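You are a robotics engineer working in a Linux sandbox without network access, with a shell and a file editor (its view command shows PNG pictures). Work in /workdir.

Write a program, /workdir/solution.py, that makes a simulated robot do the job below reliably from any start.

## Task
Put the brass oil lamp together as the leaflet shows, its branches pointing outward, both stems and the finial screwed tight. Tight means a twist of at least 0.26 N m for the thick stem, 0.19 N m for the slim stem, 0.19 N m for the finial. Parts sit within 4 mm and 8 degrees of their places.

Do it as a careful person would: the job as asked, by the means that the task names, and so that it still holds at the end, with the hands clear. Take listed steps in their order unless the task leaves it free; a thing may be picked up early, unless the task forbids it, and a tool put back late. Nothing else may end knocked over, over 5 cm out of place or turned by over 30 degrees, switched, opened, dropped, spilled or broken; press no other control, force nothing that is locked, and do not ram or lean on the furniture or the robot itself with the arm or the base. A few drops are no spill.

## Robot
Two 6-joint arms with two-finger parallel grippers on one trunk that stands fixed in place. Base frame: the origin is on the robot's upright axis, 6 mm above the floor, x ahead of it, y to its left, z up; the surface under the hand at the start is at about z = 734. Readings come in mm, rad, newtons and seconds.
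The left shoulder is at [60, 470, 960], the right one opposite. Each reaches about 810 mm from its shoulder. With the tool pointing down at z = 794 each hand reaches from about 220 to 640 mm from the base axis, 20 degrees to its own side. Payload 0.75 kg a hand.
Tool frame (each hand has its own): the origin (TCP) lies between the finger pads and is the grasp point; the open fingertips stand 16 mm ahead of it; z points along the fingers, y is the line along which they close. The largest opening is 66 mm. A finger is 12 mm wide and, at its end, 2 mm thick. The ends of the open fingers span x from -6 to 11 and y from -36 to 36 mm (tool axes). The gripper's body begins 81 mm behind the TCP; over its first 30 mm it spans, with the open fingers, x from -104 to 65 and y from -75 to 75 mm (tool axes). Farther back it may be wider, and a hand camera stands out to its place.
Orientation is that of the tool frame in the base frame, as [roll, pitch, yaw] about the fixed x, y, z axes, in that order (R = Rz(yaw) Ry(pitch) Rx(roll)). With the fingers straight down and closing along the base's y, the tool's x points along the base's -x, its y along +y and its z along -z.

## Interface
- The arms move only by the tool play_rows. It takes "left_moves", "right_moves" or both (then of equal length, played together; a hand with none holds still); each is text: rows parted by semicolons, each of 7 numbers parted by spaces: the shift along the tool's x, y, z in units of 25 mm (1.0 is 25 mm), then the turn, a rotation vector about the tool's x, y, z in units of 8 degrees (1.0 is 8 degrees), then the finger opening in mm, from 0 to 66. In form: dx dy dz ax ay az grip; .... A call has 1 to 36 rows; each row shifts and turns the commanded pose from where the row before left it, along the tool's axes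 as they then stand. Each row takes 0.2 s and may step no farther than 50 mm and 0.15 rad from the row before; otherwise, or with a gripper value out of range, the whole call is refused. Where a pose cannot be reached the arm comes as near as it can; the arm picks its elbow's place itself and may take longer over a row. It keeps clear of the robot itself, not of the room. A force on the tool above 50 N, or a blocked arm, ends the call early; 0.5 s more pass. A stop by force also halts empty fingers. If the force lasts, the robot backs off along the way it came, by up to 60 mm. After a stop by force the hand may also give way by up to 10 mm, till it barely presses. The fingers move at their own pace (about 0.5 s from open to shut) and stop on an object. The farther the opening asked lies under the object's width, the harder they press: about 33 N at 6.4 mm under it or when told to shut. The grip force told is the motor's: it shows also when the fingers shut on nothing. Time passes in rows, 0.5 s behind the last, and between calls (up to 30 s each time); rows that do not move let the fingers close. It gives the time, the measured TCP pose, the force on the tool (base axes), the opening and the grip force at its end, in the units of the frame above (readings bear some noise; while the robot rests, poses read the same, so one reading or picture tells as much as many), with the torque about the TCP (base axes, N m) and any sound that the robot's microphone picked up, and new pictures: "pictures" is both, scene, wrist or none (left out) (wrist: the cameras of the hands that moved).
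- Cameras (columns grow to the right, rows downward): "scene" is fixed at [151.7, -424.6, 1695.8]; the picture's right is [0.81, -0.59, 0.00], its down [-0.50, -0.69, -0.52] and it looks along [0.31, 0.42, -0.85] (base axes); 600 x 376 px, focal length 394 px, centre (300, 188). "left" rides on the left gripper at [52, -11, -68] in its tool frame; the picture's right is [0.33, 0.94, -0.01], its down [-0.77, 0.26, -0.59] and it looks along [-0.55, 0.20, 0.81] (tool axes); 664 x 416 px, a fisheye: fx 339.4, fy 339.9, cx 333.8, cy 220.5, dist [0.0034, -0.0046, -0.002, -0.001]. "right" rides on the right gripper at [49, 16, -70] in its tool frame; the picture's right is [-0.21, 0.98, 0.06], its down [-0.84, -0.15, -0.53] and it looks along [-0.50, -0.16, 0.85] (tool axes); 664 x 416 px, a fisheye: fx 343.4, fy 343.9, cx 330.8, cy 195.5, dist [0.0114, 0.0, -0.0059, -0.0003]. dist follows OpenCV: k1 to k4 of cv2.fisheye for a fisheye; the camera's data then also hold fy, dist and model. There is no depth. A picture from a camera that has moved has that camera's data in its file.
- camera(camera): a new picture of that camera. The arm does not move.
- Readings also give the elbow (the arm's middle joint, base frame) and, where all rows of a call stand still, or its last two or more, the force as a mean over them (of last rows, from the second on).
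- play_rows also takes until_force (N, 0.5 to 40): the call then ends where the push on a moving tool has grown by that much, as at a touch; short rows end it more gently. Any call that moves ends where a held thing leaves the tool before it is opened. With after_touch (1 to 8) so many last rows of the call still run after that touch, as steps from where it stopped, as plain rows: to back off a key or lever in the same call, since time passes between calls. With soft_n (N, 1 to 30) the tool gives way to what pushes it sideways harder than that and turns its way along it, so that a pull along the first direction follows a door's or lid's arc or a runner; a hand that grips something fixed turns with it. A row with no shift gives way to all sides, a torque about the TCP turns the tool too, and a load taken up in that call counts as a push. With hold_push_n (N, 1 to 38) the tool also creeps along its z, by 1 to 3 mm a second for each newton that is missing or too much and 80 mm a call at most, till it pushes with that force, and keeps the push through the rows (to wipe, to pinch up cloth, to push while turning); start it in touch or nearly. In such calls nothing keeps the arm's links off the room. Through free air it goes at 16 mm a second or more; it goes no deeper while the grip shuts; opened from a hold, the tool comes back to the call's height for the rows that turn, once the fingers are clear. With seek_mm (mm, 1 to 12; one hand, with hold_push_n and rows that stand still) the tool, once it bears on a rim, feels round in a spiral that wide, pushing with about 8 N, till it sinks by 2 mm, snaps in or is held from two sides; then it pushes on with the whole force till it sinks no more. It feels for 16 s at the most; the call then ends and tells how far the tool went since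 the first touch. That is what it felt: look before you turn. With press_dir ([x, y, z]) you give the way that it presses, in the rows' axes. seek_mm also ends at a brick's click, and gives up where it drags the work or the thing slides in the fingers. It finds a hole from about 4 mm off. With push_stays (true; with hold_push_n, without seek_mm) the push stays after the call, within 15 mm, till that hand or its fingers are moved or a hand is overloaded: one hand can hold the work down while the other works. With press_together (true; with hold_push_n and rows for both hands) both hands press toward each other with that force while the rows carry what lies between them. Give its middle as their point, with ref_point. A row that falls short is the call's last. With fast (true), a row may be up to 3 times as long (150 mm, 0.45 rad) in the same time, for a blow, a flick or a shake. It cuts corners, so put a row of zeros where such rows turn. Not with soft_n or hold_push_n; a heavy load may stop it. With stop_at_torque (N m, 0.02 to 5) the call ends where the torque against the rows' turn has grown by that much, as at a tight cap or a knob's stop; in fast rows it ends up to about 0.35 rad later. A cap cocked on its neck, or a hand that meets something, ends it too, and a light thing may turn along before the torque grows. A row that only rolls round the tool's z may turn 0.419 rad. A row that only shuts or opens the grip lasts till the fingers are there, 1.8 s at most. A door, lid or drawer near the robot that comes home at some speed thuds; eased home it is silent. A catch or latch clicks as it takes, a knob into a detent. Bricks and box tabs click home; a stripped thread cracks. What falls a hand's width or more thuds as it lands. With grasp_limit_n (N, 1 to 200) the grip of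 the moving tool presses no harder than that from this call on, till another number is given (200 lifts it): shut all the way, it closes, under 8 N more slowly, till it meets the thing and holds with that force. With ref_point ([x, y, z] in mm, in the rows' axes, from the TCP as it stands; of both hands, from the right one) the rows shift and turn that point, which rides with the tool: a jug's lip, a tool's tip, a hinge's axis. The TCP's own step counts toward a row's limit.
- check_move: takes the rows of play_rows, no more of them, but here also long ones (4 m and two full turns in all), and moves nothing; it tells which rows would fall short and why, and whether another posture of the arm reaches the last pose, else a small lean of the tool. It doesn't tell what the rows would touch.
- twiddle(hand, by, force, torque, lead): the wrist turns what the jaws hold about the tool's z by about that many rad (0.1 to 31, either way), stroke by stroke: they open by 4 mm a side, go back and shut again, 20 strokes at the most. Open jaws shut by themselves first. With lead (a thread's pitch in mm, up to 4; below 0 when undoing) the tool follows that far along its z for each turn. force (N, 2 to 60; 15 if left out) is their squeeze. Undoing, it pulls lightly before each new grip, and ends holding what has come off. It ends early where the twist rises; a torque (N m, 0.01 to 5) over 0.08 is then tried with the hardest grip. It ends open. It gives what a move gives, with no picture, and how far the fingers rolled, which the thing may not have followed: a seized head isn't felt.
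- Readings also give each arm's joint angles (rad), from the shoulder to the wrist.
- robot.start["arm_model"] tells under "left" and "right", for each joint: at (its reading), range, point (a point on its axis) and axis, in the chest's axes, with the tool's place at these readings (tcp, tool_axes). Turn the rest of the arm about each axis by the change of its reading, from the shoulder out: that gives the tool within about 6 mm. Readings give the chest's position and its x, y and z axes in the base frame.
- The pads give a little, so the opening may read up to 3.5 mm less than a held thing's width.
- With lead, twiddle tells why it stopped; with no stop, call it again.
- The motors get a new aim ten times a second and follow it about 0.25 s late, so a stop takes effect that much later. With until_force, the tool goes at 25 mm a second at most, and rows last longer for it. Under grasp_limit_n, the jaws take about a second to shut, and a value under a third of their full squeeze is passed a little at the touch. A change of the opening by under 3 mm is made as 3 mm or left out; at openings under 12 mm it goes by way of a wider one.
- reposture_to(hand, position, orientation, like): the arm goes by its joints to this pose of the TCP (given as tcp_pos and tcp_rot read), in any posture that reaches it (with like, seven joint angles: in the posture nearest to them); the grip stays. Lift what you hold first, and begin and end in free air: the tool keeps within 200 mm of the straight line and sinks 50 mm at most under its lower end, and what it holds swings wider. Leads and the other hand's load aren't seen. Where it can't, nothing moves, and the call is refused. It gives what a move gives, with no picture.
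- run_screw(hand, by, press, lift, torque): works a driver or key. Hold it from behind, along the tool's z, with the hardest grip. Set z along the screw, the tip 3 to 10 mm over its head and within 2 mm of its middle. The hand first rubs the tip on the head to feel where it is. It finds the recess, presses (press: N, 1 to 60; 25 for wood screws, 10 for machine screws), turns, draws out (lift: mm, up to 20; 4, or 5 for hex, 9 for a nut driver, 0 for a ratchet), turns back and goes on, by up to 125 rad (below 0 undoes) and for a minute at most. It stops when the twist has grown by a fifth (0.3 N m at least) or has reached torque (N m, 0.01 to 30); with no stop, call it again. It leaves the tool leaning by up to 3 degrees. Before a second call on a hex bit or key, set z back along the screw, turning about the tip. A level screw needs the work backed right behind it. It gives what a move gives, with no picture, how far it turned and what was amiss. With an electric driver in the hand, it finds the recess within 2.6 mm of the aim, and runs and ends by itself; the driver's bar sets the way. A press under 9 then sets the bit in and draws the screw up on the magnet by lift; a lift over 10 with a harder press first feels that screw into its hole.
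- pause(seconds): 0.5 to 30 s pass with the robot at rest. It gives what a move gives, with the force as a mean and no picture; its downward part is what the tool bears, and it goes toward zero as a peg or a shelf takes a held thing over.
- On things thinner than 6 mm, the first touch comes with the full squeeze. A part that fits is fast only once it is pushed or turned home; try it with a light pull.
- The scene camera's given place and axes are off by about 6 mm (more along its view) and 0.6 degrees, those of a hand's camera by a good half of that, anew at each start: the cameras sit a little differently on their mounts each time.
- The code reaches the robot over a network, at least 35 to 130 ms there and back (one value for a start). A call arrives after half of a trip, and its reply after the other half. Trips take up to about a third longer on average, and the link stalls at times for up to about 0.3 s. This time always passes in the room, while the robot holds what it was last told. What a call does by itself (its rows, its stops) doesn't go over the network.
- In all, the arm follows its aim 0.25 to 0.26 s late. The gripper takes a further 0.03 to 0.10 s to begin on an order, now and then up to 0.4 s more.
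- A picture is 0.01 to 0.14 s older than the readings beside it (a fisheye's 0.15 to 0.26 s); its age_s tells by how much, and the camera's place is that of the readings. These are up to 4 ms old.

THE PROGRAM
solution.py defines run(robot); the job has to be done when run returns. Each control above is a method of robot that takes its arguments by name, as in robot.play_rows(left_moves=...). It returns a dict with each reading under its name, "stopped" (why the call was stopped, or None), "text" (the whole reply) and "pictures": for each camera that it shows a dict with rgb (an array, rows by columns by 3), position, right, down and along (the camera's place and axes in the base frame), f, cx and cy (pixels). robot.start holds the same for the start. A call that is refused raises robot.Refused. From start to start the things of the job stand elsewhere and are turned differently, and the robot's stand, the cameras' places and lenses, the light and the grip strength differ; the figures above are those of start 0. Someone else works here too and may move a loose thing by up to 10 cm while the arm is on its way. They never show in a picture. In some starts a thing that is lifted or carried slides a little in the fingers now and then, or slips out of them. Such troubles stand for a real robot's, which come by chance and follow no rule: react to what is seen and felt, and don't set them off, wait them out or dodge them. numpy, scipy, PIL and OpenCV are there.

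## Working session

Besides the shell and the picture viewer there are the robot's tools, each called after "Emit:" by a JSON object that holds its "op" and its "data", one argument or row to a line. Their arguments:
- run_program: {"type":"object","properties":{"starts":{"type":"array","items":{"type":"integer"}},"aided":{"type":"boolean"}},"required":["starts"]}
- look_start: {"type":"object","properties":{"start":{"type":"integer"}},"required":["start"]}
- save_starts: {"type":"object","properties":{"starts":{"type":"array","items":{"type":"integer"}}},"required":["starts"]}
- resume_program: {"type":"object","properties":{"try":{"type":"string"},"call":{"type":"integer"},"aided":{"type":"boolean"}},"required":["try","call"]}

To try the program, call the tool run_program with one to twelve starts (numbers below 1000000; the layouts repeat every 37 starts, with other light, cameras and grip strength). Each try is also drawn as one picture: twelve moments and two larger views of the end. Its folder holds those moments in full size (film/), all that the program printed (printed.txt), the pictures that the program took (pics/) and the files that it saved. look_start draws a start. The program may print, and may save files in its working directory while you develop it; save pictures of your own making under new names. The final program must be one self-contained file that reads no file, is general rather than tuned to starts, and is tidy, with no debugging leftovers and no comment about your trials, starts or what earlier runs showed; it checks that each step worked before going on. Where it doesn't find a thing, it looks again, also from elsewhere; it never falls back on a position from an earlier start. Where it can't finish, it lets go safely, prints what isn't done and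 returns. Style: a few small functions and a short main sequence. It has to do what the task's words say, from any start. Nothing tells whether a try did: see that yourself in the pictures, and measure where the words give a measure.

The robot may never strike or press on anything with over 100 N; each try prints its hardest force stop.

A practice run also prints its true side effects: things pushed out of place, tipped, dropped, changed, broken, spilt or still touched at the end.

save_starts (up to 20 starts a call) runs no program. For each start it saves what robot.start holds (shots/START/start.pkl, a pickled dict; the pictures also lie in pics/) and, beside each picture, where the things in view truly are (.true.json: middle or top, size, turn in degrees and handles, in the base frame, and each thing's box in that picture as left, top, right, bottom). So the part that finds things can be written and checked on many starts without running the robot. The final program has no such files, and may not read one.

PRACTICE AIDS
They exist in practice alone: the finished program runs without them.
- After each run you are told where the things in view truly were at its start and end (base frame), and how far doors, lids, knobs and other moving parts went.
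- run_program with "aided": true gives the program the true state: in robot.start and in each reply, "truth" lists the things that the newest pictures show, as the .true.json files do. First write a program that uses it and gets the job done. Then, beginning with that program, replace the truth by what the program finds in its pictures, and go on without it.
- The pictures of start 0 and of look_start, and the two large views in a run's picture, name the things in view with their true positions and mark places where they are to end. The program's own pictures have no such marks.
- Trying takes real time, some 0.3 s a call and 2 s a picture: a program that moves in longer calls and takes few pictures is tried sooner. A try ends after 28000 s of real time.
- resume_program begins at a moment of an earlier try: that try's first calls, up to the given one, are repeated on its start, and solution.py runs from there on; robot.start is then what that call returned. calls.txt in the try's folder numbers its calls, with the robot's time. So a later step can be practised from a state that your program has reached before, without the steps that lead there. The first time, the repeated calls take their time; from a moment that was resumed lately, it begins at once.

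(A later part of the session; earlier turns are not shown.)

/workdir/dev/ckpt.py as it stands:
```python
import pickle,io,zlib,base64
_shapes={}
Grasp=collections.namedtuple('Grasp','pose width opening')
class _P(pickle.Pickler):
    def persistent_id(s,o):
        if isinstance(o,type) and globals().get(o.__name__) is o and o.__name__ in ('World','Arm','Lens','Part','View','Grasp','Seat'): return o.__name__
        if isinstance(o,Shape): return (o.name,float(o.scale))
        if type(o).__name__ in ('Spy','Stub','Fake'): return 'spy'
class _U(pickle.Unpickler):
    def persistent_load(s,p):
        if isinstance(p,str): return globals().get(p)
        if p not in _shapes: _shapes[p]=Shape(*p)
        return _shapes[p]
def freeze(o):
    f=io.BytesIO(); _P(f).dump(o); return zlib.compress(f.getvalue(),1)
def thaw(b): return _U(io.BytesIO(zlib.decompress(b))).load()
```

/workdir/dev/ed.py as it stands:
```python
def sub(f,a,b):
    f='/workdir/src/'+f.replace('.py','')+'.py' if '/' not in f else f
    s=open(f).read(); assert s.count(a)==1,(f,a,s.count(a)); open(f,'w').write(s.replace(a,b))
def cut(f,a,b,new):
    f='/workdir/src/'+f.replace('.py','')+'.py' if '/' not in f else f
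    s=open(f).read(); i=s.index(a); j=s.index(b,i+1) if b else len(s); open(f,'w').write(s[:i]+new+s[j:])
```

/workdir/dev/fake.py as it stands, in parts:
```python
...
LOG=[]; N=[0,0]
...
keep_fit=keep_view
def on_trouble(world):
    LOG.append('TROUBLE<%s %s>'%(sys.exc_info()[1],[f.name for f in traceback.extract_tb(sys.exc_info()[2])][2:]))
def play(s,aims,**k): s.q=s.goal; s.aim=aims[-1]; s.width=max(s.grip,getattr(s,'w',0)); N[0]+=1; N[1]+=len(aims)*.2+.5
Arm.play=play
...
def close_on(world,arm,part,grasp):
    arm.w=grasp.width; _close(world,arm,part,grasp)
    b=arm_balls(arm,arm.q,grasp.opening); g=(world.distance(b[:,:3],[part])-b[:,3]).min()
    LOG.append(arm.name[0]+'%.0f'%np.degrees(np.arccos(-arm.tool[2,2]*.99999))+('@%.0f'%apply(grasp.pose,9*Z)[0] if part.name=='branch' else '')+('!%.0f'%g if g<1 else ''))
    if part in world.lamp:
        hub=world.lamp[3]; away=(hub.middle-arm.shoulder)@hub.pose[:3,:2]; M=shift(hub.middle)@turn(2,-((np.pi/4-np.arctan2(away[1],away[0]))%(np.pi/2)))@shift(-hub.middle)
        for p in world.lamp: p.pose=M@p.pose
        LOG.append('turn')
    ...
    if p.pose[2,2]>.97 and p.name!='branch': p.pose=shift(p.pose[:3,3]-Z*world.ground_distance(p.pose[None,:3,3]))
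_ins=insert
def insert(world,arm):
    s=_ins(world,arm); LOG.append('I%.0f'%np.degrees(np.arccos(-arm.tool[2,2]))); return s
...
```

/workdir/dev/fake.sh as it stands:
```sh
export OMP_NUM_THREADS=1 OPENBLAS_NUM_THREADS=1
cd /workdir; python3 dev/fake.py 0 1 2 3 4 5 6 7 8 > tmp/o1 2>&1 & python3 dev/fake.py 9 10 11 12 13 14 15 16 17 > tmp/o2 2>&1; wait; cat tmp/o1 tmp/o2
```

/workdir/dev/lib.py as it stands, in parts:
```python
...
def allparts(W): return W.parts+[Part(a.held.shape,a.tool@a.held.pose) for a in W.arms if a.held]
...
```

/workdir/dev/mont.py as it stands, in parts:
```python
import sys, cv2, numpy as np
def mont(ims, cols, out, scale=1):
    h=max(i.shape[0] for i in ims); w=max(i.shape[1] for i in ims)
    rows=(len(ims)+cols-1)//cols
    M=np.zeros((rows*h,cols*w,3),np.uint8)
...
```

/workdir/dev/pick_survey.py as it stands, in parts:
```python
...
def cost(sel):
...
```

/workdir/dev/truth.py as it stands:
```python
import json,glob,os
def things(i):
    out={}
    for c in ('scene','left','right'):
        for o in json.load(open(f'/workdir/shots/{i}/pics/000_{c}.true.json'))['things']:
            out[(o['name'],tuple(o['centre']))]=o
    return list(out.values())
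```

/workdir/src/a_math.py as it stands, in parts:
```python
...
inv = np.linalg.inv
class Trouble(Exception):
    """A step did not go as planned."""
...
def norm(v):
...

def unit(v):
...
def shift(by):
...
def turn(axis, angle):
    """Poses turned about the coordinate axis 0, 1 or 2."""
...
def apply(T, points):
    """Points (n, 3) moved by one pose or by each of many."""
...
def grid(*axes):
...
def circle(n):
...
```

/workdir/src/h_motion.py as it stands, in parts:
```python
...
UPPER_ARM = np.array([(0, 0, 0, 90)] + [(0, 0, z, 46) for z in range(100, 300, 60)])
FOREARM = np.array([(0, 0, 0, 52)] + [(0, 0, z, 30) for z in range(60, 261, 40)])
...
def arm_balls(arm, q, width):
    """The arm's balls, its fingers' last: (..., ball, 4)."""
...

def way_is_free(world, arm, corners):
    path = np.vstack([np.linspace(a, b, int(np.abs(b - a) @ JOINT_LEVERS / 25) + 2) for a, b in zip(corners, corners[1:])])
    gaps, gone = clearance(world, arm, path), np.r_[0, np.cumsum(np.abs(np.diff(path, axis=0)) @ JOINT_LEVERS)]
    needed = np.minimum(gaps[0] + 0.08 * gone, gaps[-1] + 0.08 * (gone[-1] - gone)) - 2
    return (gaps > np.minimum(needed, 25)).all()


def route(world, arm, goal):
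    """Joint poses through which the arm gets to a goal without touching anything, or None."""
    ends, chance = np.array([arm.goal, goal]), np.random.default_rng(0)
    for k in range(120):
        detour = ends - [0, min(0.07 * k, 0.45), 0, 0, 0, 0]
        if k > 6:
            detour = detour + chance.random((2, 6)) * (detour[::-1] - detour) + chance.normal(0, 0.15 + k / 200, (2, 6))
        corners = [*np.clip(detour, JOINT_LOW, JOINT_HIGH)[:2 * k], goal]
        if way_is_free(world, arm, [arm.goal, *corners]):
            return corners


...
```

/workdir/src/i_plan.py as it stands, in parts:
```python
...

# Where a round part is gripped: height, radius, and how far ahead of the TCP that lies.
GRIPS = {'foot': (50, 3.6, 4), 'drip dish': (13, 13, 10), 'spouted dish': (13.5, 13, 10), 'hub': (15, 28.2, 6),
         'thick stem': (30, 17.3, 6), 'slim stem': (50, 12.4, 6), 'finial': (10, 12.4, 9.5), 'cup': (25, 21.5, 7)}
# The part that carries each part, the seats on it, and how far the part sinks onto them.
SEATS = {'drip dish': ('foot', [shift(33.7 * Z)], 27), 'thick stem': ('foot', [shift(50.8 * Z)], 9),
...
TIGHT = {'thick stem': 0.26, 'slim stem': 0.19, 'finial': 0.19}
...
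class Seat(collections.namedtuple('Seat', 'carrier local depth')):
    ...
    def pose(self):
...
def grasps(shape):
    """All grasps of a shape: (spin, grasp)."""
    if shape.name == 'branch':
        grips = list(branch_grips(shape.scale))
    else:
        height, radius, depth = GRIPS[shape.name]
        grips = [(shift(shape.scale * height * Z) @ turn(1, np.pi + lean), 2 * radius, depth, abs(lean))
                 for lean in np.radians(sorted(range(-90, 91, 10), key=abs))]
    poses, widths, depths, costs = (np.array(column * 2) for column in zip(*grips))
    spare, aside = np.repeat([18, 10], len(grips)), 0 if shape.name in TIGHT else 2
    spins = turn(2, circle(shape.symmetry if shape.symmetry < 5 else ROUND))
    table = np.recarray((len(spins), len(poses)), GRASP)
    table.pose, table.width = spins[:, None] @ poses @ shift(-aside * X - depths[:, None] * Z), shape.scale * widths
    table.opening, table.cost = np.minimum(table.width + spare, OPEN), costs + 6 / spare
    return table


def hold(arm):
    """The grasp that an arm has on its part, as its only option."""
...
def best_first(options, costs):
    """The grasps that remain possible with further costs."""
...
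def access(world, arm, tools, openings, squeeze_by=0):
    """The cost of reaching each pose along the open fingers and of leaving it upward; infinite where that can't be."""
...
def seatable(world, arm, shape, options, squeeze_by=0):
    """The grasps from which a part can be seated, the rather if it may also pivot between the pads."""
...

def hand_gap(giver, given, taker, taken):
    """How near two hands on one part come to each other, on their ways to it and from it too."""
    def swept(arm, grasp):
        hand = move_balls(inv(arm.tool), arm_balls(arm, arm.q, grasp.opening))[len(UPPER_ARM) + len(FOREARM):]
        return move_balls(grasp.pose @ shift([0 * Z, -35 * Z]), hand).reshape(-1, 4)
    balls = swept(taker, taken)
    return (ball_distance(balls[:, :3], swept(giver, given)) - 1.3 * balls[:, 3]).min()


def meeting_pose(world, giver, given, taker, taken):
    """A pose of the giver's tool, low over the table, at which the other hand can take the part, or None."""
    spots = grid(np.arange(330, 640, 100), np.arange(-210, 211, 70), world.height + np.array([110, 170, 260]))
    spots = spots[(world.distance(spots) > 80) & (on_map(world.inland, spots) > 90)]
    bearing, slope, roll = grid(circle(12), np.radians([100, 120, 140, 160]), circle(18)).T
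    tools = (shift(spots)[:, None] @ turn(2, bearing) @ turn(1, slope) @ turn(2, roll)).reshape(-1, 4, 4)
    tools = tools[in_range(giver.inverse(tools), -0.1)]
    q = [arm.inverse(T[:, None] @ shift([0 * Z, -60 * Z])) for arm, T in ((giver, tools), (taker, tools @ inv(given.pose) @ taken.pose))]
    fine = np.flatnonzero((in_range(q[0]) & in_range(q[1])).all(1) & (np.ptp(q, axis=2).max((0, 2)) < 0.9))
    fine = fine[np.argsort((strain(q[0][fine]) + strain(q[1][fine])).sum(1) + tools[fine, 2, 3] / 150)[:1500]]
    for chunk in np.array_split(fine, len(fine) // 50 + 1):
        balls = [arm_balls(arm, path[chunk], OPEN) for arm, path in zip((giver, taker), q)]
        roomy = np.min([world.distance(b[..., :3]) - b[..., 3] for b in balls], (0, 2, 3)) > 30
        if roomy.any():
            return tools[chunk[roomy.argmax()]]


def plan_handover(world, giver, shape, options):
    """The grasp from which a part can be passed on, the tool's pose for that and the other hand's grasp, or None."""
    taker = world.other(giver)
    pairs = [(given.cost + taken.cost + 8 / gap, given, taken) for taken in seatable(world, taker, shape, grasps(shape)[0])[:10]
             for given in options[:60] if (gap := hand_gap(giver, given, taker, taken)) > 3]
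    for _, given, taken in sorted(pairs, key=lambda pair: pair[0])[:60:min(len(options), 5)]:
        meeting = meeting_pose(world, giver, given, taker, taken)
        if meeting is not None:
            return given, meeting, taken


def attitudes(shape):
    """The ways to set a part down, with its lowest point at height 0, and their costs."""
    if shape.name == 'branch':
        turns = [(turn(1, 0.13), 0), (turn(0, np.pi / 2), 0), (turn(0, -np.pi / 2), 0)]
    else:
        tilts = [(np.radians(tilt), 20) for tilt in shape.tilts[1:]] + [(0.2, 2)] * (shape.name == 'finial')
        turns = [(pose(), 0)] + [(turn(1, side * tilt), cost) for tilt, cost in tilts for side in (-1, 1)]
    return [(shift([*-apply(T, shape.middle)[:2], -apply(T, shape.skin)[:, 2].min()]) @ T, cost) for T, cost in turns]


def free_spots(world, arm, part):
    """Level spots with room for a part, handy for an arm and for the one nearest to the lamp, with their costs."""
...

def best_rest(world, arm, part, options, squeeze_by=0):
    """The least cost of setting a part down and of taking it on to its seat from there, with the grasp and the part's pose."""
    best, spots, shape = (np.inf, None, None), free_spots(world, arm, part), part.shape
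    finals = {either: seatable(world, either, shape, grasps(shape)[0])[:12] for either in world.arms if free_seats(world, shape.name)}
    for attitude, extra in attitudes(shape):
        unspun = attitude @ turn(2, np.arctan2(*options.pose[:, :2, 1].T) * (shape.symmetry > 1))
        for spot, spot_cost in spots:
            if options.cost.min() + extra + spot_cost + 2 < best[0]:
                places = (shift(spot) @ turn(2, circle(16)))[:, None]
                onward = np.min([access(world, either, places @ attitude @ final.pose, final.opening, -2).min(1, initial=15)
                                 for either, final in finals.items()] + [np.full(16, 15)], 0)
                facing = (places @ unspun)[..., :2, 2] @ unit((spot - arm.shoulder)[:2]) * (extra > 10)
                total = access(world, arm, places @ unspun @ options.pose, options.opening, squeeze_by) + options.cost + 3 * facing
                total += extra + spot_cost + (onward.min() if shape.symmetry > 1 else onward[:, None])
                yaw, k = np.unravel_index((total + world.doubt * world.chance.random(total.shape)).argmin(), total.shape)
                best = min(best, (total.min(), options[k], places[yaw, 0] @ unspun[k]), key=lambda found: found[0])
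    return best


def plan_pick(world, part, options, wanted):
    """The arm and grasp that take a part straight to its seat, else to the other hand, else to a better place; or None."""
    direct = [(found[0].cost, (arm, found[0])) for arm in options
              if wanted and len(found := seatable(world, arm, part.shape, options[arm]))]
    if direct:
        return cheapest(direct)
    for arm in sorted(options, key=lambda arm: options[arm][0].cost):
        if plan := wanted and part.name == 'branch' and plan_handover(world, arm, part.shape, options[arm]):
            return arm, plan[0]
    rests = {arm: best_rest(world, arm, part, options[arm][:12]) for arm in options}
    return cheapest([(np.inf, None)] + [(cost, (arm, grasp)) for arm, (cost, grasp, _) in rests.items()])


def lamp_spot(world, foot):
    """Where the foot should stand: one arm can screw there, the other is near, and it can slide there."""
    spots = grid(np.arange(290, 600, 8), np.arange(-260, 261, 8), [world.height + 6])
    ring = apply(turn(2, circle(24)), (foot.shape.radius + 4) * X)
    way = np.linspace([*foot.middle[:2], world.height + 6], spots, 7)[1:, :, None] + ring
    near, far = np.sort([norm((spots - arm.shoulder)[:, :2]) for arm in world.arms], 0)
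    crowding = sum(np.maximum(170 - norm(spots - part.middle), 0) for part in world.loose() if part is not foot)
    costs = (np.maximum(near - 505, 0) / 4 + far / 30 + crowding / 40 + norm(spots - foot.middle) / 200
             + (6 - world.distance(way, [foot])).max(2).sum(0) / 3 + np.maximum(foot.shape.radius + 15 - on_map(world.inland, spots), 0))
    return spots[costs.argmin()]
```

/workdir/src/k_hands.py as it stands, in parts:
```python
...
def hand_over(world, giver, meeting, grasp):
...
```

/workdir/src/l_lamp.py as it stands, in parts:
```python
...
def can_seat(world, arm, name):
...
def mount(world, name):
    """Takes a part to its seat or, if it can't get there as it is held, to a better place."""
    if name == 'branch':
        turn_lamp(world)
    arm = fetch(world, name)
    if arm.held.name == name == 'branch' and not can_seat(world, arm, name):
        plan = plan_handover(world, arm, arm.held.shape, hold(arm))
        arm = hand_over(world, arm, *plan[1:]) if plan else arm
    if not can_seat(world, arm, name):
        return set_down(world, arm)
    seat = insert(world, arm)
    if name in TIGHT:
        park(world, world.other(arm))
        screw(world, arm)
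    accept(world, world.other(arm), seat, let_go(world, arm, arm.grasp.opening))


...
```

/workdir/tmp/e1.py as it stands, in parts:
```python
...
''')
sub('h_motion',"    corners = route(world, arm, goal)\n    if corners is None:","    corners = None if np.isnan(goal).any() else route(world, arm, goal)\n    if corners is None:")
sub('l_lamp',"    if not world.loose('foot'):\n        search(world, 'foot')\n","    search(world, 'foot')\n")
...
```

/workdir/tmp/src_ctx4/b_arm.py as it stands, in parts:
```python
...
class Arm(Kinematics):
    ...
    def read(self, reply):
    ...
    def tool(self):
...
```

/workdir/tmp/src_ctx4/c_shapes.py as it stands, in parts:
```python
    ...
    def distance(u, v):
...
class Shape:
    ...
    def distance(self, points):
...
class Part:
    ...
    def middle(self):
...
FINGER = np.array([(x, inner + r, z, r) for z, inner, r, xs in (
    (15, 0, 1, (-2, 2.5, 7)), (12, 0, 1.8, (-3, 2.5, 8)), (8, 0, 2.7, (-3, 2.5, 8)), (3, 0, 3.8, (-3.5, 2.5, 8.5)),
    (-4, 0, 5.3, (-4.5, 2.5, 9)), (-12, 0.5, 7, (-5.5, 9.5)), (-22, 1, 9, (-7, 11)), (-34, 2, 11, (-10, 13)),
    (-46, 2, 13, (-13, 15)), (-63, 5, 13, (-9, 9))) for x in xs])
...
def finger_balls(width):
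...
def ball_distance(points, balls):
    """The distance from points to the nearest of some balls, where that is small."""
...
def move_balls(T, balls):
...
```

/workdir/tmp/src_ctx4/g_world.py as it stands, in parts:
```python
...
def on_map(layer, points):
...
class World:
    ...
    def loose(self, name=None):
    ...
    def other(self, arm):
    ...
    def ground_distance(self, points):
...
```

```bash
cd /workdir; cat tmp/o1 tmp/o2 | cut -c1-900
```

```text
0 d=[492, 627] | fo: l23 | fo: | dr: l0 I0 | th: l51 S0(330,630) | th: l0 I0 | hu: l0 I0 | sl: l40 S0(450,390) | sl: l0 I0 | br: l0 turn r21@71 l37@17 I15 | br: r21@71!1 I71 | br: r3@71 l50@17 I15 | br: r3@73 l70@23 I0 | cu: r0 I0 | cu: r23 I23 | cu: r40 I40 | cu: r11 S0(389,-179) | cu: TROUBLE<there is no free way ['fetch', 'pick', 'seize', 'come_to', 'travel']> | cu: TROUBLE<there is no free way ['fetch', 'pick', 'seize', 'come_to', 'travel']> | cu: TROUBLE<there is no free way ['fetch', 'pick', 'seize', 'come_to', 'travel']> | cu: TROUBLE<there is no free way ['fetch', 'pick', 'seize', 'come_to', 'travel']> | cu: TROUBLE<there is no free way ['fetch', 'pick', 'seize', 'come_to', 'travel']> | cu: TROUBLE<there is no free way ['fetch', 'pick', 'seize', 'come_to', 'travel']> | cu: TROUBLE<there is no free way ['fetch', 'pick', 'seize', 'come_to', 'travel']> | cu: TROUBLE<there is no free
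/workdir/dev/fake.py:46: RuntimeWarning: invalid value encountered in arccos
  s=_ins(world,arm); LOG.append('I%.0f'%np.degrees(np.arccos(-arm.tool[2,2]))); return s
1 d=[637, 491] | fo: r60 | fo: | dr: l23 I23 | th: l49 S0(389,89) | th: r30 S0(360,-599) | th: r0 I0 | hu: l30 I30 | sl: l39 S0(360,90) | sl: r23 S0(360,-599) | sl: r0 I0 | br: r9@22 I1 | br: r4@66 I90 | br: r22@71 l55@17 I30 | br: r8@72 S90(479,-600) | br: r23@0 l40@73 I57 | cu: r0 I0 | cu: r0 Inan | cu: r11 I11 | cu: r23 I23 | sp: l40 I40 | fi: l60 S0(360,119) | fi: l0 S0(359,120) | fi: l0 S0(419,89) | fi: l0 S0(360,119) | fi: l0 S0(359,119) | fi: l11 S0(449,60) | fi: l11 S0(450,60) | fi: l0 S0(389,119) | fi: l30 S0(359,120) | fi: l11 S0(450,90) FAILED n=1150 sim=1986 cpu=239s
2 d=[602, 497] | fo: r23 | fo: | dr: l6 I21 | th: l41 S0(509,-89) | th: r0 I0 | hu: l23 I23 | sl: TROUBLE<the slim stem cannot be grasped ['fetch']> | sl: TROUBLE<the slim stem cannot be grasped ['fetch']> | sl: TROUBLE<the slim stem cannot be grasped ['fetch']> | sl: TROUBLE<the slim stem cannot be grasped ['fetch']> | sl: TROUBLE<the slim stem cannot be grasped ['fetch']> | sl: TROUBLE<the slim stem cannot be grasped ['fetch']> | sl: TROUBLE<the slim stem cannot be grasped ['fetch']> | sl: TROUBLE<the slim stem cannot be grasped ['fetch']> | sl: TROUBLE<the slim stem cannot be grasped ['fetch']> | sl: TROUBLE<the slim stem cannot be grasped ['fetch']> FAILED n=209 sim=348 cpu=8s
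3 d=[498, 610] | fo: l0 | fo: | dr: l11 I11 | th: l40 S0(390,569) | th: l0 I0 | hu: l0 I0 | sl: l50 S0(510,389) | sl: l0 I0 | br: l0 turn r24@17 I15 | br: r3@71 l36@17 I15 | br: r8@73 l53@17 I15 | br: r10@18!1 S90(510,-60) | br: r0@0 l36@23 I0 | cu: r0 Inan | cu: r23 I23 | cu: r40 I40 | cu: r8 I59 | sp: l0 I0 | fi: l31 S11(450,269) | fi: l0 I0 n=936 sim=1676 cpu=64s
4 d=[510, 682] | fo: l23 | fo: | dr: r40 I40 | th: r49 S0(420,-59) | th: l23 S0(479,600) | th: l0 Inan | hu: r40 I40 | sl: l40 S0(540,510) | sl: l0 I0 | br: l0 turn l4@61 I90 | br: l22@34!1 I72 | br: l1@0!0 r79@16 I45 | br: l22@16!-1 r70@60 I60 | cu: l0 I0 | cu: l0 I0 | cu: l23 I23 | cu: r18 I60 | sp: r40 I40 | fi: r0 S0(389,-120) | fi: l40 S0(450,390) | fi: l0 Inan n=955 sim=1743 cpu=65s
5 d=[640, 496] | fo: r23 | fo: | dr: r0 I0 | th: l30 S0(420,89) | th: r30 S0(540,-240) | th: r0 I0 | hu: r22@21 S7(539,-570) | hu: r30 I30 | sl: r5 S90(509,-390) | sl: r23 S0(510,-389) | sl: r0 I0 | br: l38@17 I30 | br: r22@17 I15 | br: r25@17 I30 | br: l40@74!-2 I57 | cu: l0 I0 | cu: l30 I30 | cu: l40 I40 | cu: l0 S0(450,90) | cu: l0 S0(450,90) | cu: l0 S0(450,90) | cu: l0 S0(420,90) | cu: l0 S0(450,90) | cu: l0 S0(420,90) | cu: l0 S0(419,90) | cu: l11 S0(420,120) | cu: l23 S0(479,119) | cu: l0 S0(419,119) FAILED n=996 sim=1627 cpu=135s
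9 d=[669, 497] | fo: r30 | fo: | dr: l25 I40 | th: l40 S0(540,-30) | th: r30 S0(539,-239) | th: r0 I0 | hu: l40 I40 | sl: l51 S0(510,0) | sl: r30 S0(539,-239) | sl: r0 I0 | br: r7@17 I1 | br: r40@71 I57 | br: r20@68!0 S90(510,-660) | br: r40@0 l8@71 I73 | br: - | cu: r0 I0 | cu: r0 I0 | cu: r11 I11 | cu: r23 I23 | sp: l40 I40 | fi: l22!1 S100(509,60) | fi: l50 S0(509,60) | fi: l23 S0(509,60) | fi: l30 S0(510,60) | fi: l23 S0(509,60) | fi: l11 S0(510,60) | fi: l11 S0(509,60) | fi: l23 S0(509,60) | fi: l23 S0(479,90) | fi: l23 S0(479,119) FAILED n=1071 sim=1819 cpu=231s
10 d=[494, 623] | fo: l23 | fo: | dr: l0 I0 | th: l39 S0(360,570) | th: l0 I0 | hu: l0 I0 | sl: TROUBLE<the slim stem cannot be grasped ['fetch']> | sl: TROUBLE<the slim stem cannot be grasped ['fetch']> | sl: TROUBLE<the slim stem cannot be grasped ['fetch']> | sl: TROUBLE<the slim stem cannot be grasped ['fetch']> | sl: TROUBLE<the slim stem cannot be grasped ['fetch']> | sl: TROUBLE<the slim stem cannot be grasped ['fetch']> | sl: TROUBLE<the slim stem cannot be grasped ['fetch']> | sl: TROUBLE<the slim stem cannot be grasped ['fetch']> | sl: TROUBLE<the slim stem cannot be grasped ['fetch']> | sl: TROUBLE<the slim stem cannot be grasped ['fetch']> FAILED n=207 sim=362 cpu=7s
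/workdir/dev/fake.py:46: RuntimeWarning: invalid value encountered in arccos
  s=_ins(world,arm); LOG.append('I%.0f'%np.degrees(np.arccos(-arm.tool[2,2]))); return s
11 d=[495, 642] | fo: l23 | fo: | dr: l0 I0 | th: l49 S0(480,420) | th: l0 Inan | hu: l0 I0 | sl: l31 S0(480,360) | sl: l0 Inan | br: l0 turn r25@17 I30 | br: r41@25 I45 | br: r4@72 l50@17 I15 | br: r27@39!-4 l74@23 Inan | cu: r11 I11 | cu: r30 I30 | cu: r50 I50 | cu: r11 S0(419,-179) | cu: r70 I70 | sp: l0 Inan | fi: l48 S0(510,330) | fi: l0 I0 n=913 sim=1657 cpu=29s
12 d=[503, 572] | fo: l0 | fo: | dr: l8 I21 | th: l29 S0(449,270) | th: l0 Inan | hu: l0 I0 | sl: l40 S0(540,419) | sl: l0 I0 | br: l0 turn r22@31 I74 | br: r2@64 l31@16 I0 | br: r21@64!0 I71 | br: r24@25 I105 | cu: r0 I0 | cu: r11 I11 | cu: r23 I23 | cu: r34 I40 | sp: l11 I11 | fi: l45 S11(480,239) | fi: l0 I0 n=863 sim=1458 cpu=43s
13 d=0 | fo: r50 | fo: r0 | fo: r0 | fo: r0 | fo: r0 | fo: r0 | fo: r0 | fo: r0 | fo: r0 | fo: r0 FAILED n=220 sim=307 cpu=5s
14 d=[495, 693] | fo: l30 | fo: | dr: l11 I11 | th: l31 S0(539,480) | th: l0 I0 | hu: l0 I0 | sl: l30 S0(389,630) | sl: l0 I0 | br: l0 turn r5@18 S7(480,-389) | br: r52@17 I45 | br: r3@71 l39@17 I0 | br: r3@55 l34@17 I0 | br: r24@44!1 l55@17 I0 | cu: r30 I30 | cu: l30 I30 | cu: r40 I40 | cu: r8 I60 | sp: l0 I0 | fi: TROUBLE<there is no free way ['fetch', 'pick', 'seize', 'come_to', 'travel']> | fi: l38 TROUBLE<there is no free way ['set_down', 'set_down', 'come_to', 'travel']> | fi: S0(510,420) l0 I0 n=950 sim=1738 cpu=52s
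15 d=[499, 593] | fo: l0 | fo: | dr: l0 I0 | th: l49 S0(389,390) | th: l0 Inan | hu: l0 I0 | sl: l13 S90(540,509) | sl: l0 S90(540,539) | sl: l23 S0(510,600) | sl: l0 Inan | br: l0 turn r40@42 I77 | br: r37@21 I30 | br: r3@72 l61@17 I15 | br: r2@74 l64@23 I0 | cu: r0 I0 | cu: r23 I23 | cu: r30 I30 | cu: r60 I60 | sp: l0 I0 | fi: l38 S11(419,359) | fi: l0 I0 n=940 sim=1653 cpu=77s
16 d=[703, 499] | fo: r60 | fo: | dr: l50 I50 | th: l29 S0(419,30) | th: r23 S0(569,-599) | th: r0 Inan | hu: l50 I50 | sl: l50 S0(419,30) | sl: r23 S0(539,-269) | sl: r0 I0 | br: r10@16 I1 | br: r13@58 l73@15 I45 | br: r6@16 S90(569,-600) | br: r0@0 S90(540,-659) | br: r0@20 S90(540,-630) | br: r0@34 S90(540,-630) | br: r0@0 S90(540,-600) | br: r0@41 S90(540,-660) | br: r0@25 S90(509,-660) | br: r0@16 S90(480,-629) | br: r0@0 S90(480,-630) | br: r0@59 S90(540,-600) FAILED n=750 sim=1251 cpu=137s
```

```bash
cd /workdir; kill -- -$(cat /tmp/bash_jobs.1000/3115c1653f28/pid); tail -n +7 tmp/o1 | cut -c1-500; tail -n 1 tmp/o2 | cut -c1-500; cat > dev/top.py <<'E'
"""top.py file.pkl ... : top view of worlds"""
from lib import *
def top(W,S=.5,extra=()):
    xs,ys=np.arange(850,150,-1/S),np.arange(750,-750,-1/S); G=grid(xs,ys,[0]).reshape(len(xs),len(ys),3)
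    im=np.zeros(G.shape,np.uint8); im[on_map(W.inland,G)>0]=(70,110,70); im[on_map(W.foreign,G)<0]=(160,160,160)
    im[W.ground_distance(G+(W.height+6)*Z)<0]=(40,60,110); im[W.ground_distance(G+(W.height+18)*Z)<0]=(0,0,0)
    pt=lambda p:(int((750-p[1])*S),int((850-p[0])*S))
    for p in allparts(W):
        for s in apply(p.pose,p.shape.skin[:500]): cv2.circle(im,pt(s),0,(40,200,240),-1)
    for b in [*[x for a in W.arms for x in arm_balls(a,a.q,a.width)],*extra]: cv2.circle(im,pt(b),int(b[3]*S),(255,150,150),1)
    return im
if __name__=='__main__': mont([top(thaw(open(f,'rb').read())) for f in sys.argv[1:]],2,'/workdir/tmp/top.png')
E
cd dev; python3 top.py ../tmp/fake_0_12.pkl ../tmp/fake_2_4.pkl ../tmp/fake_10_4.pkl ../tmp/fake_13_0.pkl ../tmp/fake_14_13.pkl ../tmp/fake_1_14.pkl
```

```text
4 d=[510, 682] | fo: l23 | fo: | dr: r40 I40 | th: r49 S0(420,-59) | th: l23 S0(479,600) | th: l0 Inan | hu: r40 I40 | sl: l40 S0(540,510) | sl: l0 I0 | br: l0 turn l4@61 I90 | br: l22@34!1 I72 | br: l1@0!0 r79@16 I45 | br: l22@16!-1 r70@60 I60 | cu: l0 I0 | cu: l0 I0 | cu: l23 I23 | cu: r18 I60 | sp: r40 I40 | fi: r0 S0(389,-120) | fi: l40 S0(450,390) | fi: l0 Inan n=955 sim=1743 cpu=65s
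5 d=[640, 496] | fo: r23 | fo: | dr: r0 I0 | th: l30 S0(420,89) | th: r30 S0(540,-240) | th: r0 I0 | hu: r22@21 S7(539,-570) | hu: r30 I30 | sl: r5 S90(509,-390) | sl: r23 S0(510,-389) | sl: r0 I0 | br: l38@17 I30 | br: r22@17 I15 | br: r25@17 I30 | br: l40@74!-2 I57 | cu: l0 I0 | cu: l30 I30 | cu: l40 I40 | cu: l0 S0(450,90) | cu: l0 S0(450,90) | cu: l0 S0(450,90) | cu: l0 S0(420,90) | cu: l0 S0(450,90) | cu: l0 S0(420,90) | cu: l0 S0(419,90) | cu: l11 S0(420,120) | cu: l23 S0(479,119) | cu: l0
16 d=[703, 499] | fo: r60 | fo: | dr: l50 I50 | th: l29 S0(419,30) | th: r23 S0(569,-599) | th: r0 Inan | hu: l50 I50 | sl: l50 S0(419,30) | sl: r23 S0(539,-269) | sl: r0 I0 | br: r10@16 I1 | br: r13@58 l73@15 I45 | br: r6@16 S90(569,-600) | br: r0@0 S90(540,-659) | br: r0@20 S90(540,-630) | br: r0@34 S90(540,-630) | br: r0@0 S90(540,-600) | br: r0@41 S90(540,-660) | br: r0@25 S90(509,-660) | br: r0@16 S90(480,-629) | br: r0@0 S90(480,-630) | br: r0@59 S90(540,-600) FAILED n=750 sim=1251 cpu=137
```

View /workdir/tmp/top.png

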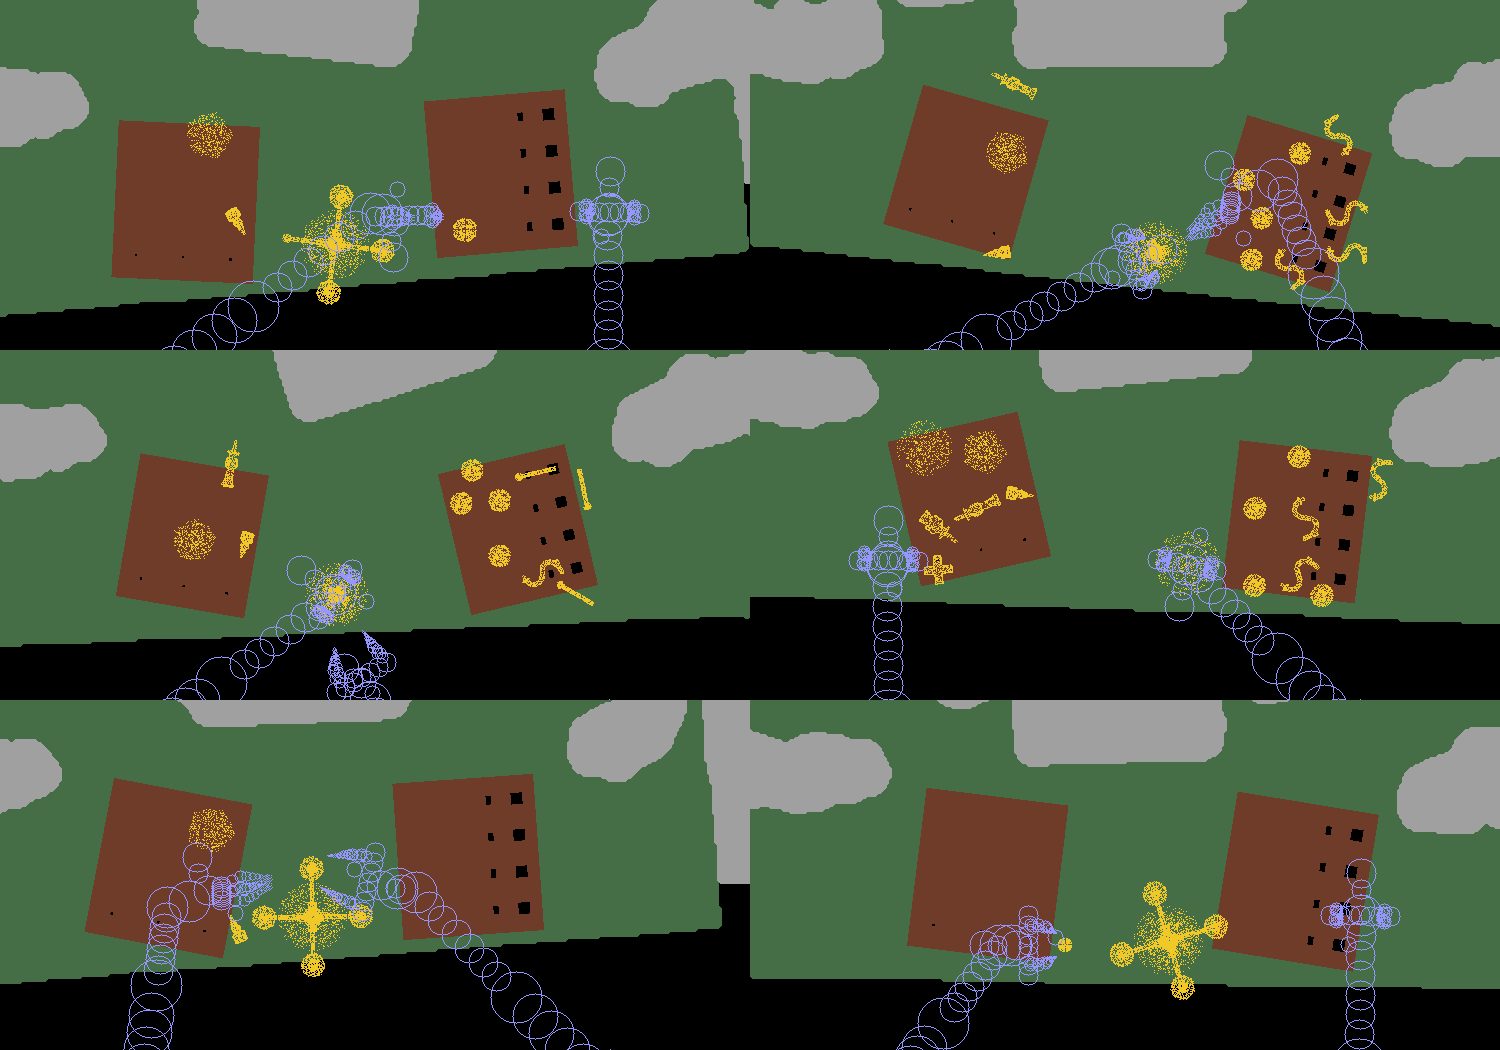

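```bash
cd /workdir && cat > tmp/e.py <<'E'
import sys; sys.path.insert(0,'/workdir/dev')
from ed import *
cut('i_plan',"# Where a round part is gripped","# The part that carries","""# Where a round part is gripped, by preference: height, radius, and how far ahead of the TCP that lies.
GRIPS = {'foot': [(50, 3.6, 4)], 'drip dish': [(13, 13, 10)], 'spouted dish': [(13.5, 13, 10)], 'hub': [(15, 28.2, 6)],
         'thick stem': [(30, 17.3, 6), (27, 17.3, 12)], 'slim stem': [(50, 12.4, 6), (50, 12.4, 12), (18, 7.5, 10)],
         'finial': [(10, 12.4, 9.5), (12, 12.4, 12), (5, 12.4, 12)], 'cup': [(25, 21.5, 7), (24, 21.5, 12)]}
""")
cut('i_plan',"        height, radius, depth = GRIPS","    poses, widths","""        grips = [(shift(shape.scale * height * Z) @ turn(1, np.pi + lean), 2 * radius, depth, abs(lean) + 2 * rank)
                 for rank, (height, radius, depth) in enumerate(GRIPS[shape.name]) for lean in circle(36) - np.pi]
""")
sub('i_plan',"""costs + 6 / spare
    return table
""","""costs + 6 / spare
    balls = move_balls(table.pose[0], finger_balls(table.width[0]))
    return table[:, (shape.distance(balls[..., :3]) > balls[..., 3] - 2).all(1)]
""")
cut('i_plan','def hand_gap','def meeting_pose','''def hand_gaps(giver, given, taker, options):
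    """How near two hands on one part come to each other, on their ways to it and from it too, for each option of the taker."""
    def swept(arm, grasp):
        palm = move_balls(inv(arm.tool), arm_balls(arm, arm.q, 0))[len(UPPER_ARM) + len(FOREARM):-2 * len(FINGER)]
        return np.concatenate([move_balls(grasp.pose @ shift(-back * Z), balls) for back, width in
                               ((0, grasp.width), (0, grasp.opening), (35, grasp.opening)) for balls in (palm, finger_balls(width))], -2)
    balls = swept(taker, options)
    return (ball_distance(balls[..., :3], swept(giver, given)) - 1.3 * balls[..., 3]).min(-1)


def beside(giver, given, taker, options):
    """The taker's options that leave room for the giver's hand."""
    gaps = hand_gaps(giver, given, taker, options)
    return best_first(options, np.where(gaps > 3, 20 / gaps, np.inf))


''')
cut('i_plan','def plan_handover','def attitudes','''def plan_handover(world, giver, shape, options):
    """The grasp from which a part can be passed on toward its seat, the tool's pose for that and the other hand's grasp."""
    taker, table = world.other(giver), grasps(shape)
    finals = np.tile(seatable(world, taker, shape, table[0])[:12], (len(table), 1))
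    finals.pose = turn(2, circle(len(table)))[:, None] @ finals.pose
    back = seatable(world, giver, shape, table[0])[:shape.name == 'branch']
    for wanted in finals.ravel(), *(beside(giver, last, taker, table[0])[:120] for last in back):
        pairs = [(given.cost + taken.cost, given, taken) for given in options[:60]
                 for taken in beside(giver, given, taker, wanted)[:12]]
        for _, given, taken in sorted(pairs, key=lambda pair: pair[0])[:60:min(len(options), 5)]:
            meeting = meeting_pose(world, giver, given, taker, taken)
            if meeting is not None:
                return given, meeting, taken


''')
cut('i_plan','def best_rest','def plan_pick','''def best_rest(world, arm, part, options, squeeze_by=0):
    """The least cost of setting a part down, with the grasp and the part's pose for it."""
    best, spots = (np.inf, None, None), free_spots(world, arm, part)
    for attitude, extra in attitudes(part.shape):
        attitude = attitude @ turn(2, np.arctan2(*options.pose[:, :2, 1].T) * (part.shape.symmetry > 1))
        for spot, spot_cost in spots:
            if options.cost.min() + extra + spot_cost + 2 < best[0]:
                rests = (shift(spot) @ turn(2, circle(16)))[:, None] @ attitude
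                facing = rests[..., :2, 2] @ unit((spot - arm.shoulder)[:2]) * (extra > 10)
                total = access(world, arm, rests @ options.pose, options.opening, squeeze_by)
                total += options.cost + extra + spot_cost + 3 * facing + world.doubt * world.chance.random(total.shape)
                yaw, k = np.unravel_index(total.argmin(), total.shape)
                best = min(best, (total.min(), options[k], rests[yaw, k]), key=lambda found: found[0])
    return best


''')
sub('i_plan',"wanted and part.name == 'branch' and plan_handover","wanted and plan_handover")
cut('i_plan',"    near, far = np.sort(",None,'''    near, far = np.sort([norm((spots - arm.shoulder)[:, :2]) for arm in world.arms], 0)
    crowding = sum(np.maximum(170 - norm(spots - part.middle), 0) for part in world.loose() if part is not foot)
    across = sum(spots[:, 1] * part.middle[1] < 0 for part in world.loose() if part.name in TIGHT)
    costs = (np.maximum(near - 505, 0) / 2 + far / 30 + crowding / 40 + 2.5 * across + np.minimum(norm(spots - foot.middle) / 60, 1.2)
             + (6 - world.distance(way, [foot])).max(2).sum(0) / 3 + np.maximum(foot.shape.radius + 15 - on_map(world.inland, spots), 0))
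    return spots[costs.argmin()]
''')
sub('l_lamp',"""    if arm.held.name == name == 'branch' and not can_seat(world, arm, name):
        plan = plan_handover(world, arm, arm.held.shape, hold(arm))
        arm = hand_over(world, arm, *plan[1:]) if plan else arm
""","""    for _ in range(2):
        if arm.held.name == name and not can_seat(world, arm, name) and (plan := plan_handover(world, arm, arm.held.shape, hold(arm))):
            arm = hand_over(world, arm, *plan[1:])
""")
sub('h_motion',"def way_is_free(world, arm, corners):","def way_is_free(world, arm, corners, room):")
sub('h_motion',"""    needed = np.minimum(gaps[0] + 0.08 * gone, gaps[-1] + 0.08 * (gone[-1] - gone)) - 2
    return (gaps > np.minimum(needed, 25)).all()""","""    needed = np.minimum(gaps[0] + room * gone / 300, gaps[-1] + room * (gone[-1] - gone) / 300) - 2
    return (gaps > np.minimum(needed, room)).all()""")
sub('h_motion',"for k in range(120):","for k in range(300):")
sub('h_motion',"0.15 + k / 200,","0.15 + k % 100 / 200,")
sub('h_motion',"[arm.goal, *corners]):","[arm.goal, *corners], 25 - k / 20):")
sub('/workdir/dev/fake.py',"LOG.append('I%.0f'%np.degrees(np.arccos(-arm.tool[2,2])))","LOG.append('I%.0f'%np.degrees(np.arccos(-arm.tool[2,2]*.99999)))")
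sub('/workdir/dev/fake.py',"_ins=insert","_ho=hand_over\ndef hand_over(world,g,m,t):\n    LOG.append('H%.0f/%.0f'%(hand_gaps(g,hold(g)[0],world.other(g),t),m[2,3]-world.height)); return _ho(world,g,m,t)\n_ins=insert")
sub('/workdir/dev/fake.py',"if part.name=='branch' else '')","if part.name=='branch' else '@%.0f'%apply(grasp.pose,9*Z)[2] if part.name in TIGHT else '')")
sub('/workdir/dev/fake.py',"def on_trouble(world):\n","def on_trouble(world):\n    if sum('TROUBLE' in l for l in LOG)>3: raise Trouble()\n")
E
python3 tmp/e.py; time timeout 570 sh dev/fake.sh
```

```text
0 d=[492, 627] | fo: l23 | fo: | dr: l0 I0 | th: l51@29 S0(330,630) | th: l0@28 I0 | hu: l0 I0 | sl: l40@51 S0(450,390) | sl: l0@49 I0 | br: TROUBLE<there is no free way ['turn_lamp', 'come_to', 'travel']> | br: TROUBLE<there is no free way ['turn_lamp', 'come_to', 'travel']> | br: TROUBLE<there is no free way ['turn_lamp', 'come_to', 'travel']> | br: TROUBLE<there is no free way ['turn_lamp', 'come_to', 'travel']> | br: FAILED n=288 sim=539 cpu=20s
1 d=0 | fo: l60 | fo: r23 | fo: l30 | fo: r23 | fo: l30 | fo: r23 | fo: l30 | fo: r23 | fo: l30 | fo: r23 FAILED n=229 sim=438 cpu=4s
2 d=[491, 629] | fo: l50 | fo: | dr: l18 I2 | th: l51@27 S0(419,540) | th: l0@26 I0 | hu: l0 I0 | sl: l36@17 S90(569,390) | sl: l23@47 S0(570,390) | sl: l0@45 I0 | br: l180@51!-74 turn r14@16 H26/110 l56@64 H24/110 r31@16 I90 | br: r14@68 H17/110 l50@16 I0 | br: r8@68 H18/110 l51@16 I0 | br: r1@68!0 H14/110 l50@16 I0 | cu: r0 I0 | cu: r23 I23 | cu: r40 I40 | cu: r60 I60 | sp: l0 I0 | fi: l49@10 S0(509,299) | fi: l0@10 I0 n=976 sim=1736 cpu=42s
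3 d=[498, 610] | fo: l0 | fo: | dr: l11 I11 | th: l40@30 S0(390,569) | th: l0@29 I0 | hu: l0 I0 | sl: l50@50 S0(510,389) | sl: l0@50 I0 | br: TROUBLE<there is no free way ['turn_lamp', 'come_to', 'travel']> | br: TROUBLE<there is no free way ['turn_lamp', 'come_to', 'travel']> | br: TROUBLE<there is no free way ['turn_lamp', 'come_to', 'travel']> | br: TROUBLE<there is no free way ['turn_lamp', 'come_to', 'travel']> | br: FAILED n=288 sim=537 cpu=18s
4 d=0 | fo: r40 | fo: l30 | fo: r60 | fo: l60 | fo: r60 | fo: l60 | fo: r60 | fo: l60 | fo: r60 | fo: l60 FAILED n=229 sim=464 cpu=4s
5 d=[640, 496] | fo: r23 | fo: | dr: r0 I0 | th: l25@33 H6/110 r54@29 I0 | hu: r22@21 S7(539,-570) | hu: r30 I30 | sl: r23@54 S0(510,-390) | sl: r0@50 I0 | br: l38@17 I30 | br: r22@17 I15 | br: r25@17 I30 | br: l24@63!-2 I81 | cu: l0 I0 | cu: l30 I30 | cu: l40 I40 | cu: l0 S0(450,90) | cu: l0 S0(450,90) | cu: l0 S0(419,89) | cu: l0 S0(450,90) | cu: l0 S0(450,90) | cu: l0 S0(450,120) | cu: l11 S0(449,119) | cu: l0 S0(450,90) | cu: l23 S0(480,90) | cu: l0 S0(450,120) FAILED n=931 sim=1515 cpu=78s
6 d=0 | fo: l50 | fo: r60 | fo: l60 | fo: r70 | fo: l60 | fo: r70 | fo: l60 | fo: r70 | fo: l60 | fo: r70 FAILED n=229 sim=459 cpu=4s
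7 d=[495, 571] | fo: l0 | fo: | dr: l0 I0 | th: l41@32 H6/110 r70@27 I0 | hu: l0 I0 | sl: l50@48 S0(479,450) | sl: l0@47 I0 | br: TROUBLE<there is no free way ['turn_lamp', 'come_to', 'travel']> | br: TROUBLE<there is no free way ['turn_lamp', 'come_to', 'travel']> | br: TROUBLE<there is no free way ['turn_lamp', 'come_to', 'travel']> | br: TROUBLE<there is no free way ['turn_lamp', 'come_to', 'travel']> | br: FAILED n=284 sim=497 cpu=19s
8 d=[496, 641] | fo: l23 | fo: | dr: l0 I0 | th: l0@26 I0 | hu: l0 I0 | sl: l31@49 S0(479,390) | sl: l0@45 I0 | br: TROUBLE<there is no free way ['turn_lamp', 'come_to', 'travel']> | br: TROUBLE<there is no free way ['turn_lamp', 'come_to', 'travel']> | br: TROUBLE<there is no free way ['turn_lamp', 'come_to', 'travel']> | br: TROUBLE<there is no free way ['turn_lamp', 'come_to', 'travel']> | br: FAILED n=261 sim=453 cpu=14s
9 d=[669, 497] | fo: r30 | fo: | dr: l25 I40 | th: l12@31 H5/110 r41@27 I0 | hu: l40 I40 | sl: l51@48 S0(510,0) | sl: r30@48 S0(539,-239) | sl: r0@47 I0 | br: r7@17 I1 | br: r21@64 I81 | br: r20@68!0 S90(510,-660) | br: r0@0 H32/110 l38@67 H35/110 r59@17 I0 | br: - | cu: r0 I0 | cu: r0 I0 | cu: r11 I11 | cu: r23 I23 | sp: l40 I40 | fi: l22@4 H5/170 r40@11 I0 n=869 sim=1600 cpu=45s
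10 d=[494, 623] | fo: l23 | fo: | dr: l0 I0 | th: l39@27 S0(360,570) | th: l0@26 I0 | hu: l0 I0 | sl: l24@50!1 S90(569,330) | sl: l40@46 S0(570,330) | sl: l0@45 I0 | br: TROUBLE<there is no free way ['turn_lamp', 'come_to', 'travel']> | br: TROUBLE<there is no free way ['turn_lamp', 'come_to', 'travel']> | br: TROUBLE<there is no free way ['turn_lamp', 'come_to', 'travel']> | br: TROUBLE<there is no free way ['turn_lamp', 'come_to', 'travel']> | br: FAILED n=315 sim=553 cpu=20s
11 d=[495, 642] | fo: l23 | fo: | dr: l0 I0 | th: l49@30 S0(480,420) | th: l0@29 I0 | hu: l0 I0 | sl: l31@52 S0(479,360) | sl: l0@50 I0 | br: TROUBLE<there is no free way ['turn_lamp', 'come_to', 'travel']> | br: TROUBLE<there is no free way ['turn_lamp', 'come_to', 'travel']> | br: TROUBLE<there is no free way ['turn_lamp', 'come_to', 'travel']> | br: TROUBLE<there is no free way ['turn_lamp', 'come_to', 'travel']> | br: FAILED n=288 sim=556 cpu=19s
12 d=[503, 572] | fo: l0 | fo: | dr: l8 I21 | th: l41@30 H6/110 r70@25 I0 | hu: l0 I0 | sl: l40@45 S0(540,419) | sl: l0@44 I0 | br: l180@50!-79 turn r22@31 I74 | br: r2@66 H13/110 l50@16 I0 | br: r19@55 H13/110 l30@16 I0 | br: r4@66 H13/110 l31@16 I0 | cu: r0 I0 | cu: r11 I11 | cu: r23 I23 | cu: r34 I40 | sp: l11 I11 | fi: l45@10 S0(480,389) | fi: l0@10 I0 n=899 sim=1596 cpu=40s
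13 d=0 | fo: r50 | fo: l60 | fo: r60 | fo: l60 | fo: r60 | fo: l60 | fo: r60 | fo: l60 | fo: r60 | fo: l60 FAILED n=229 sim=447 cpu=3s
14 d=[495, 693] | fo: l30 | fo: | dr: l11 I11 | th: l31@30 S0(540,480) | th: l0@28 I0 | hu: l0 I0 | sl: l30@51 S0(389,630) | sl: l0@49 I0 | br: TROUBLE<there is no free way ['turn_lamp', 'come_to', 'travel']> | br: TROUBLE<there is no free way ['turn_lamp', 'come_to', 'travel']> | br: TROUBLE<there is no free way ['turn_lamp', 'come_to', 'travel']> | br: TROUBLE<there is no free way ['turn_lamp', 'come_to', 'travel']> | br: FAILED n=288 sim=524 cpu=18s
15 d=[499, 593] | fo: l0 | fo: | dr: l0 I0 | th: l49@30 S0(389,390) | th: l0@29 I0 | hu: l0 I0 | sl: l18@54 S90(540,540) | sl: l42@55 S0(540,540) | sl: l0@50 I0 | br: TROUBLE<there is no free way ['turn_lamp', 'come_to', 'travel']> | br: TROUBLE<there is no free way ['turn_lamp', 'come_to', 'travel']> | br: TROUBLE<there is no free way ['turn_lamp', 'come_to', 'travel']> | br: TROUBLE<there is no free way ['turn_lamp', 'come_to', 'travel']> | br: FAILED n=315 sim=553 cpu=21s
16 d=0 | fo: r60 | fo: l60 | fo: r70 | fo: l60 | fo: r70 | fo: l60 | fo: r70 | fo: l60 | fo: r70 | fo: l60 FAILED n=229 sim=465 cpu=4s
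17 d=[495, 642] | fo: l60 | fo: | dr: l0 I0 | th: l50@27 S0(570,540) | th: l0@26 I0 | hu: l0 I0 | sl: l49@47 S0(420,569) | sl: l0@46 I0 | br: TROUBLE<there is no free way ['turn_lamp', 'come_to', 'travel']> | br: TROUBLE<there is no free way ['turn_lamp', 'come_to', 'travel']> | br: TROUBLE<there is no free way ['turn_lamp', 'come_to', 'travel']> | br: TROUBLE<there is no free way ['turn_lamp', 'come_to', 'travel']> | br: FAILED n=288 sim=560 cpu=19s
real	3m24.999s
user	6m20.795s
sys	0m10.791s
```

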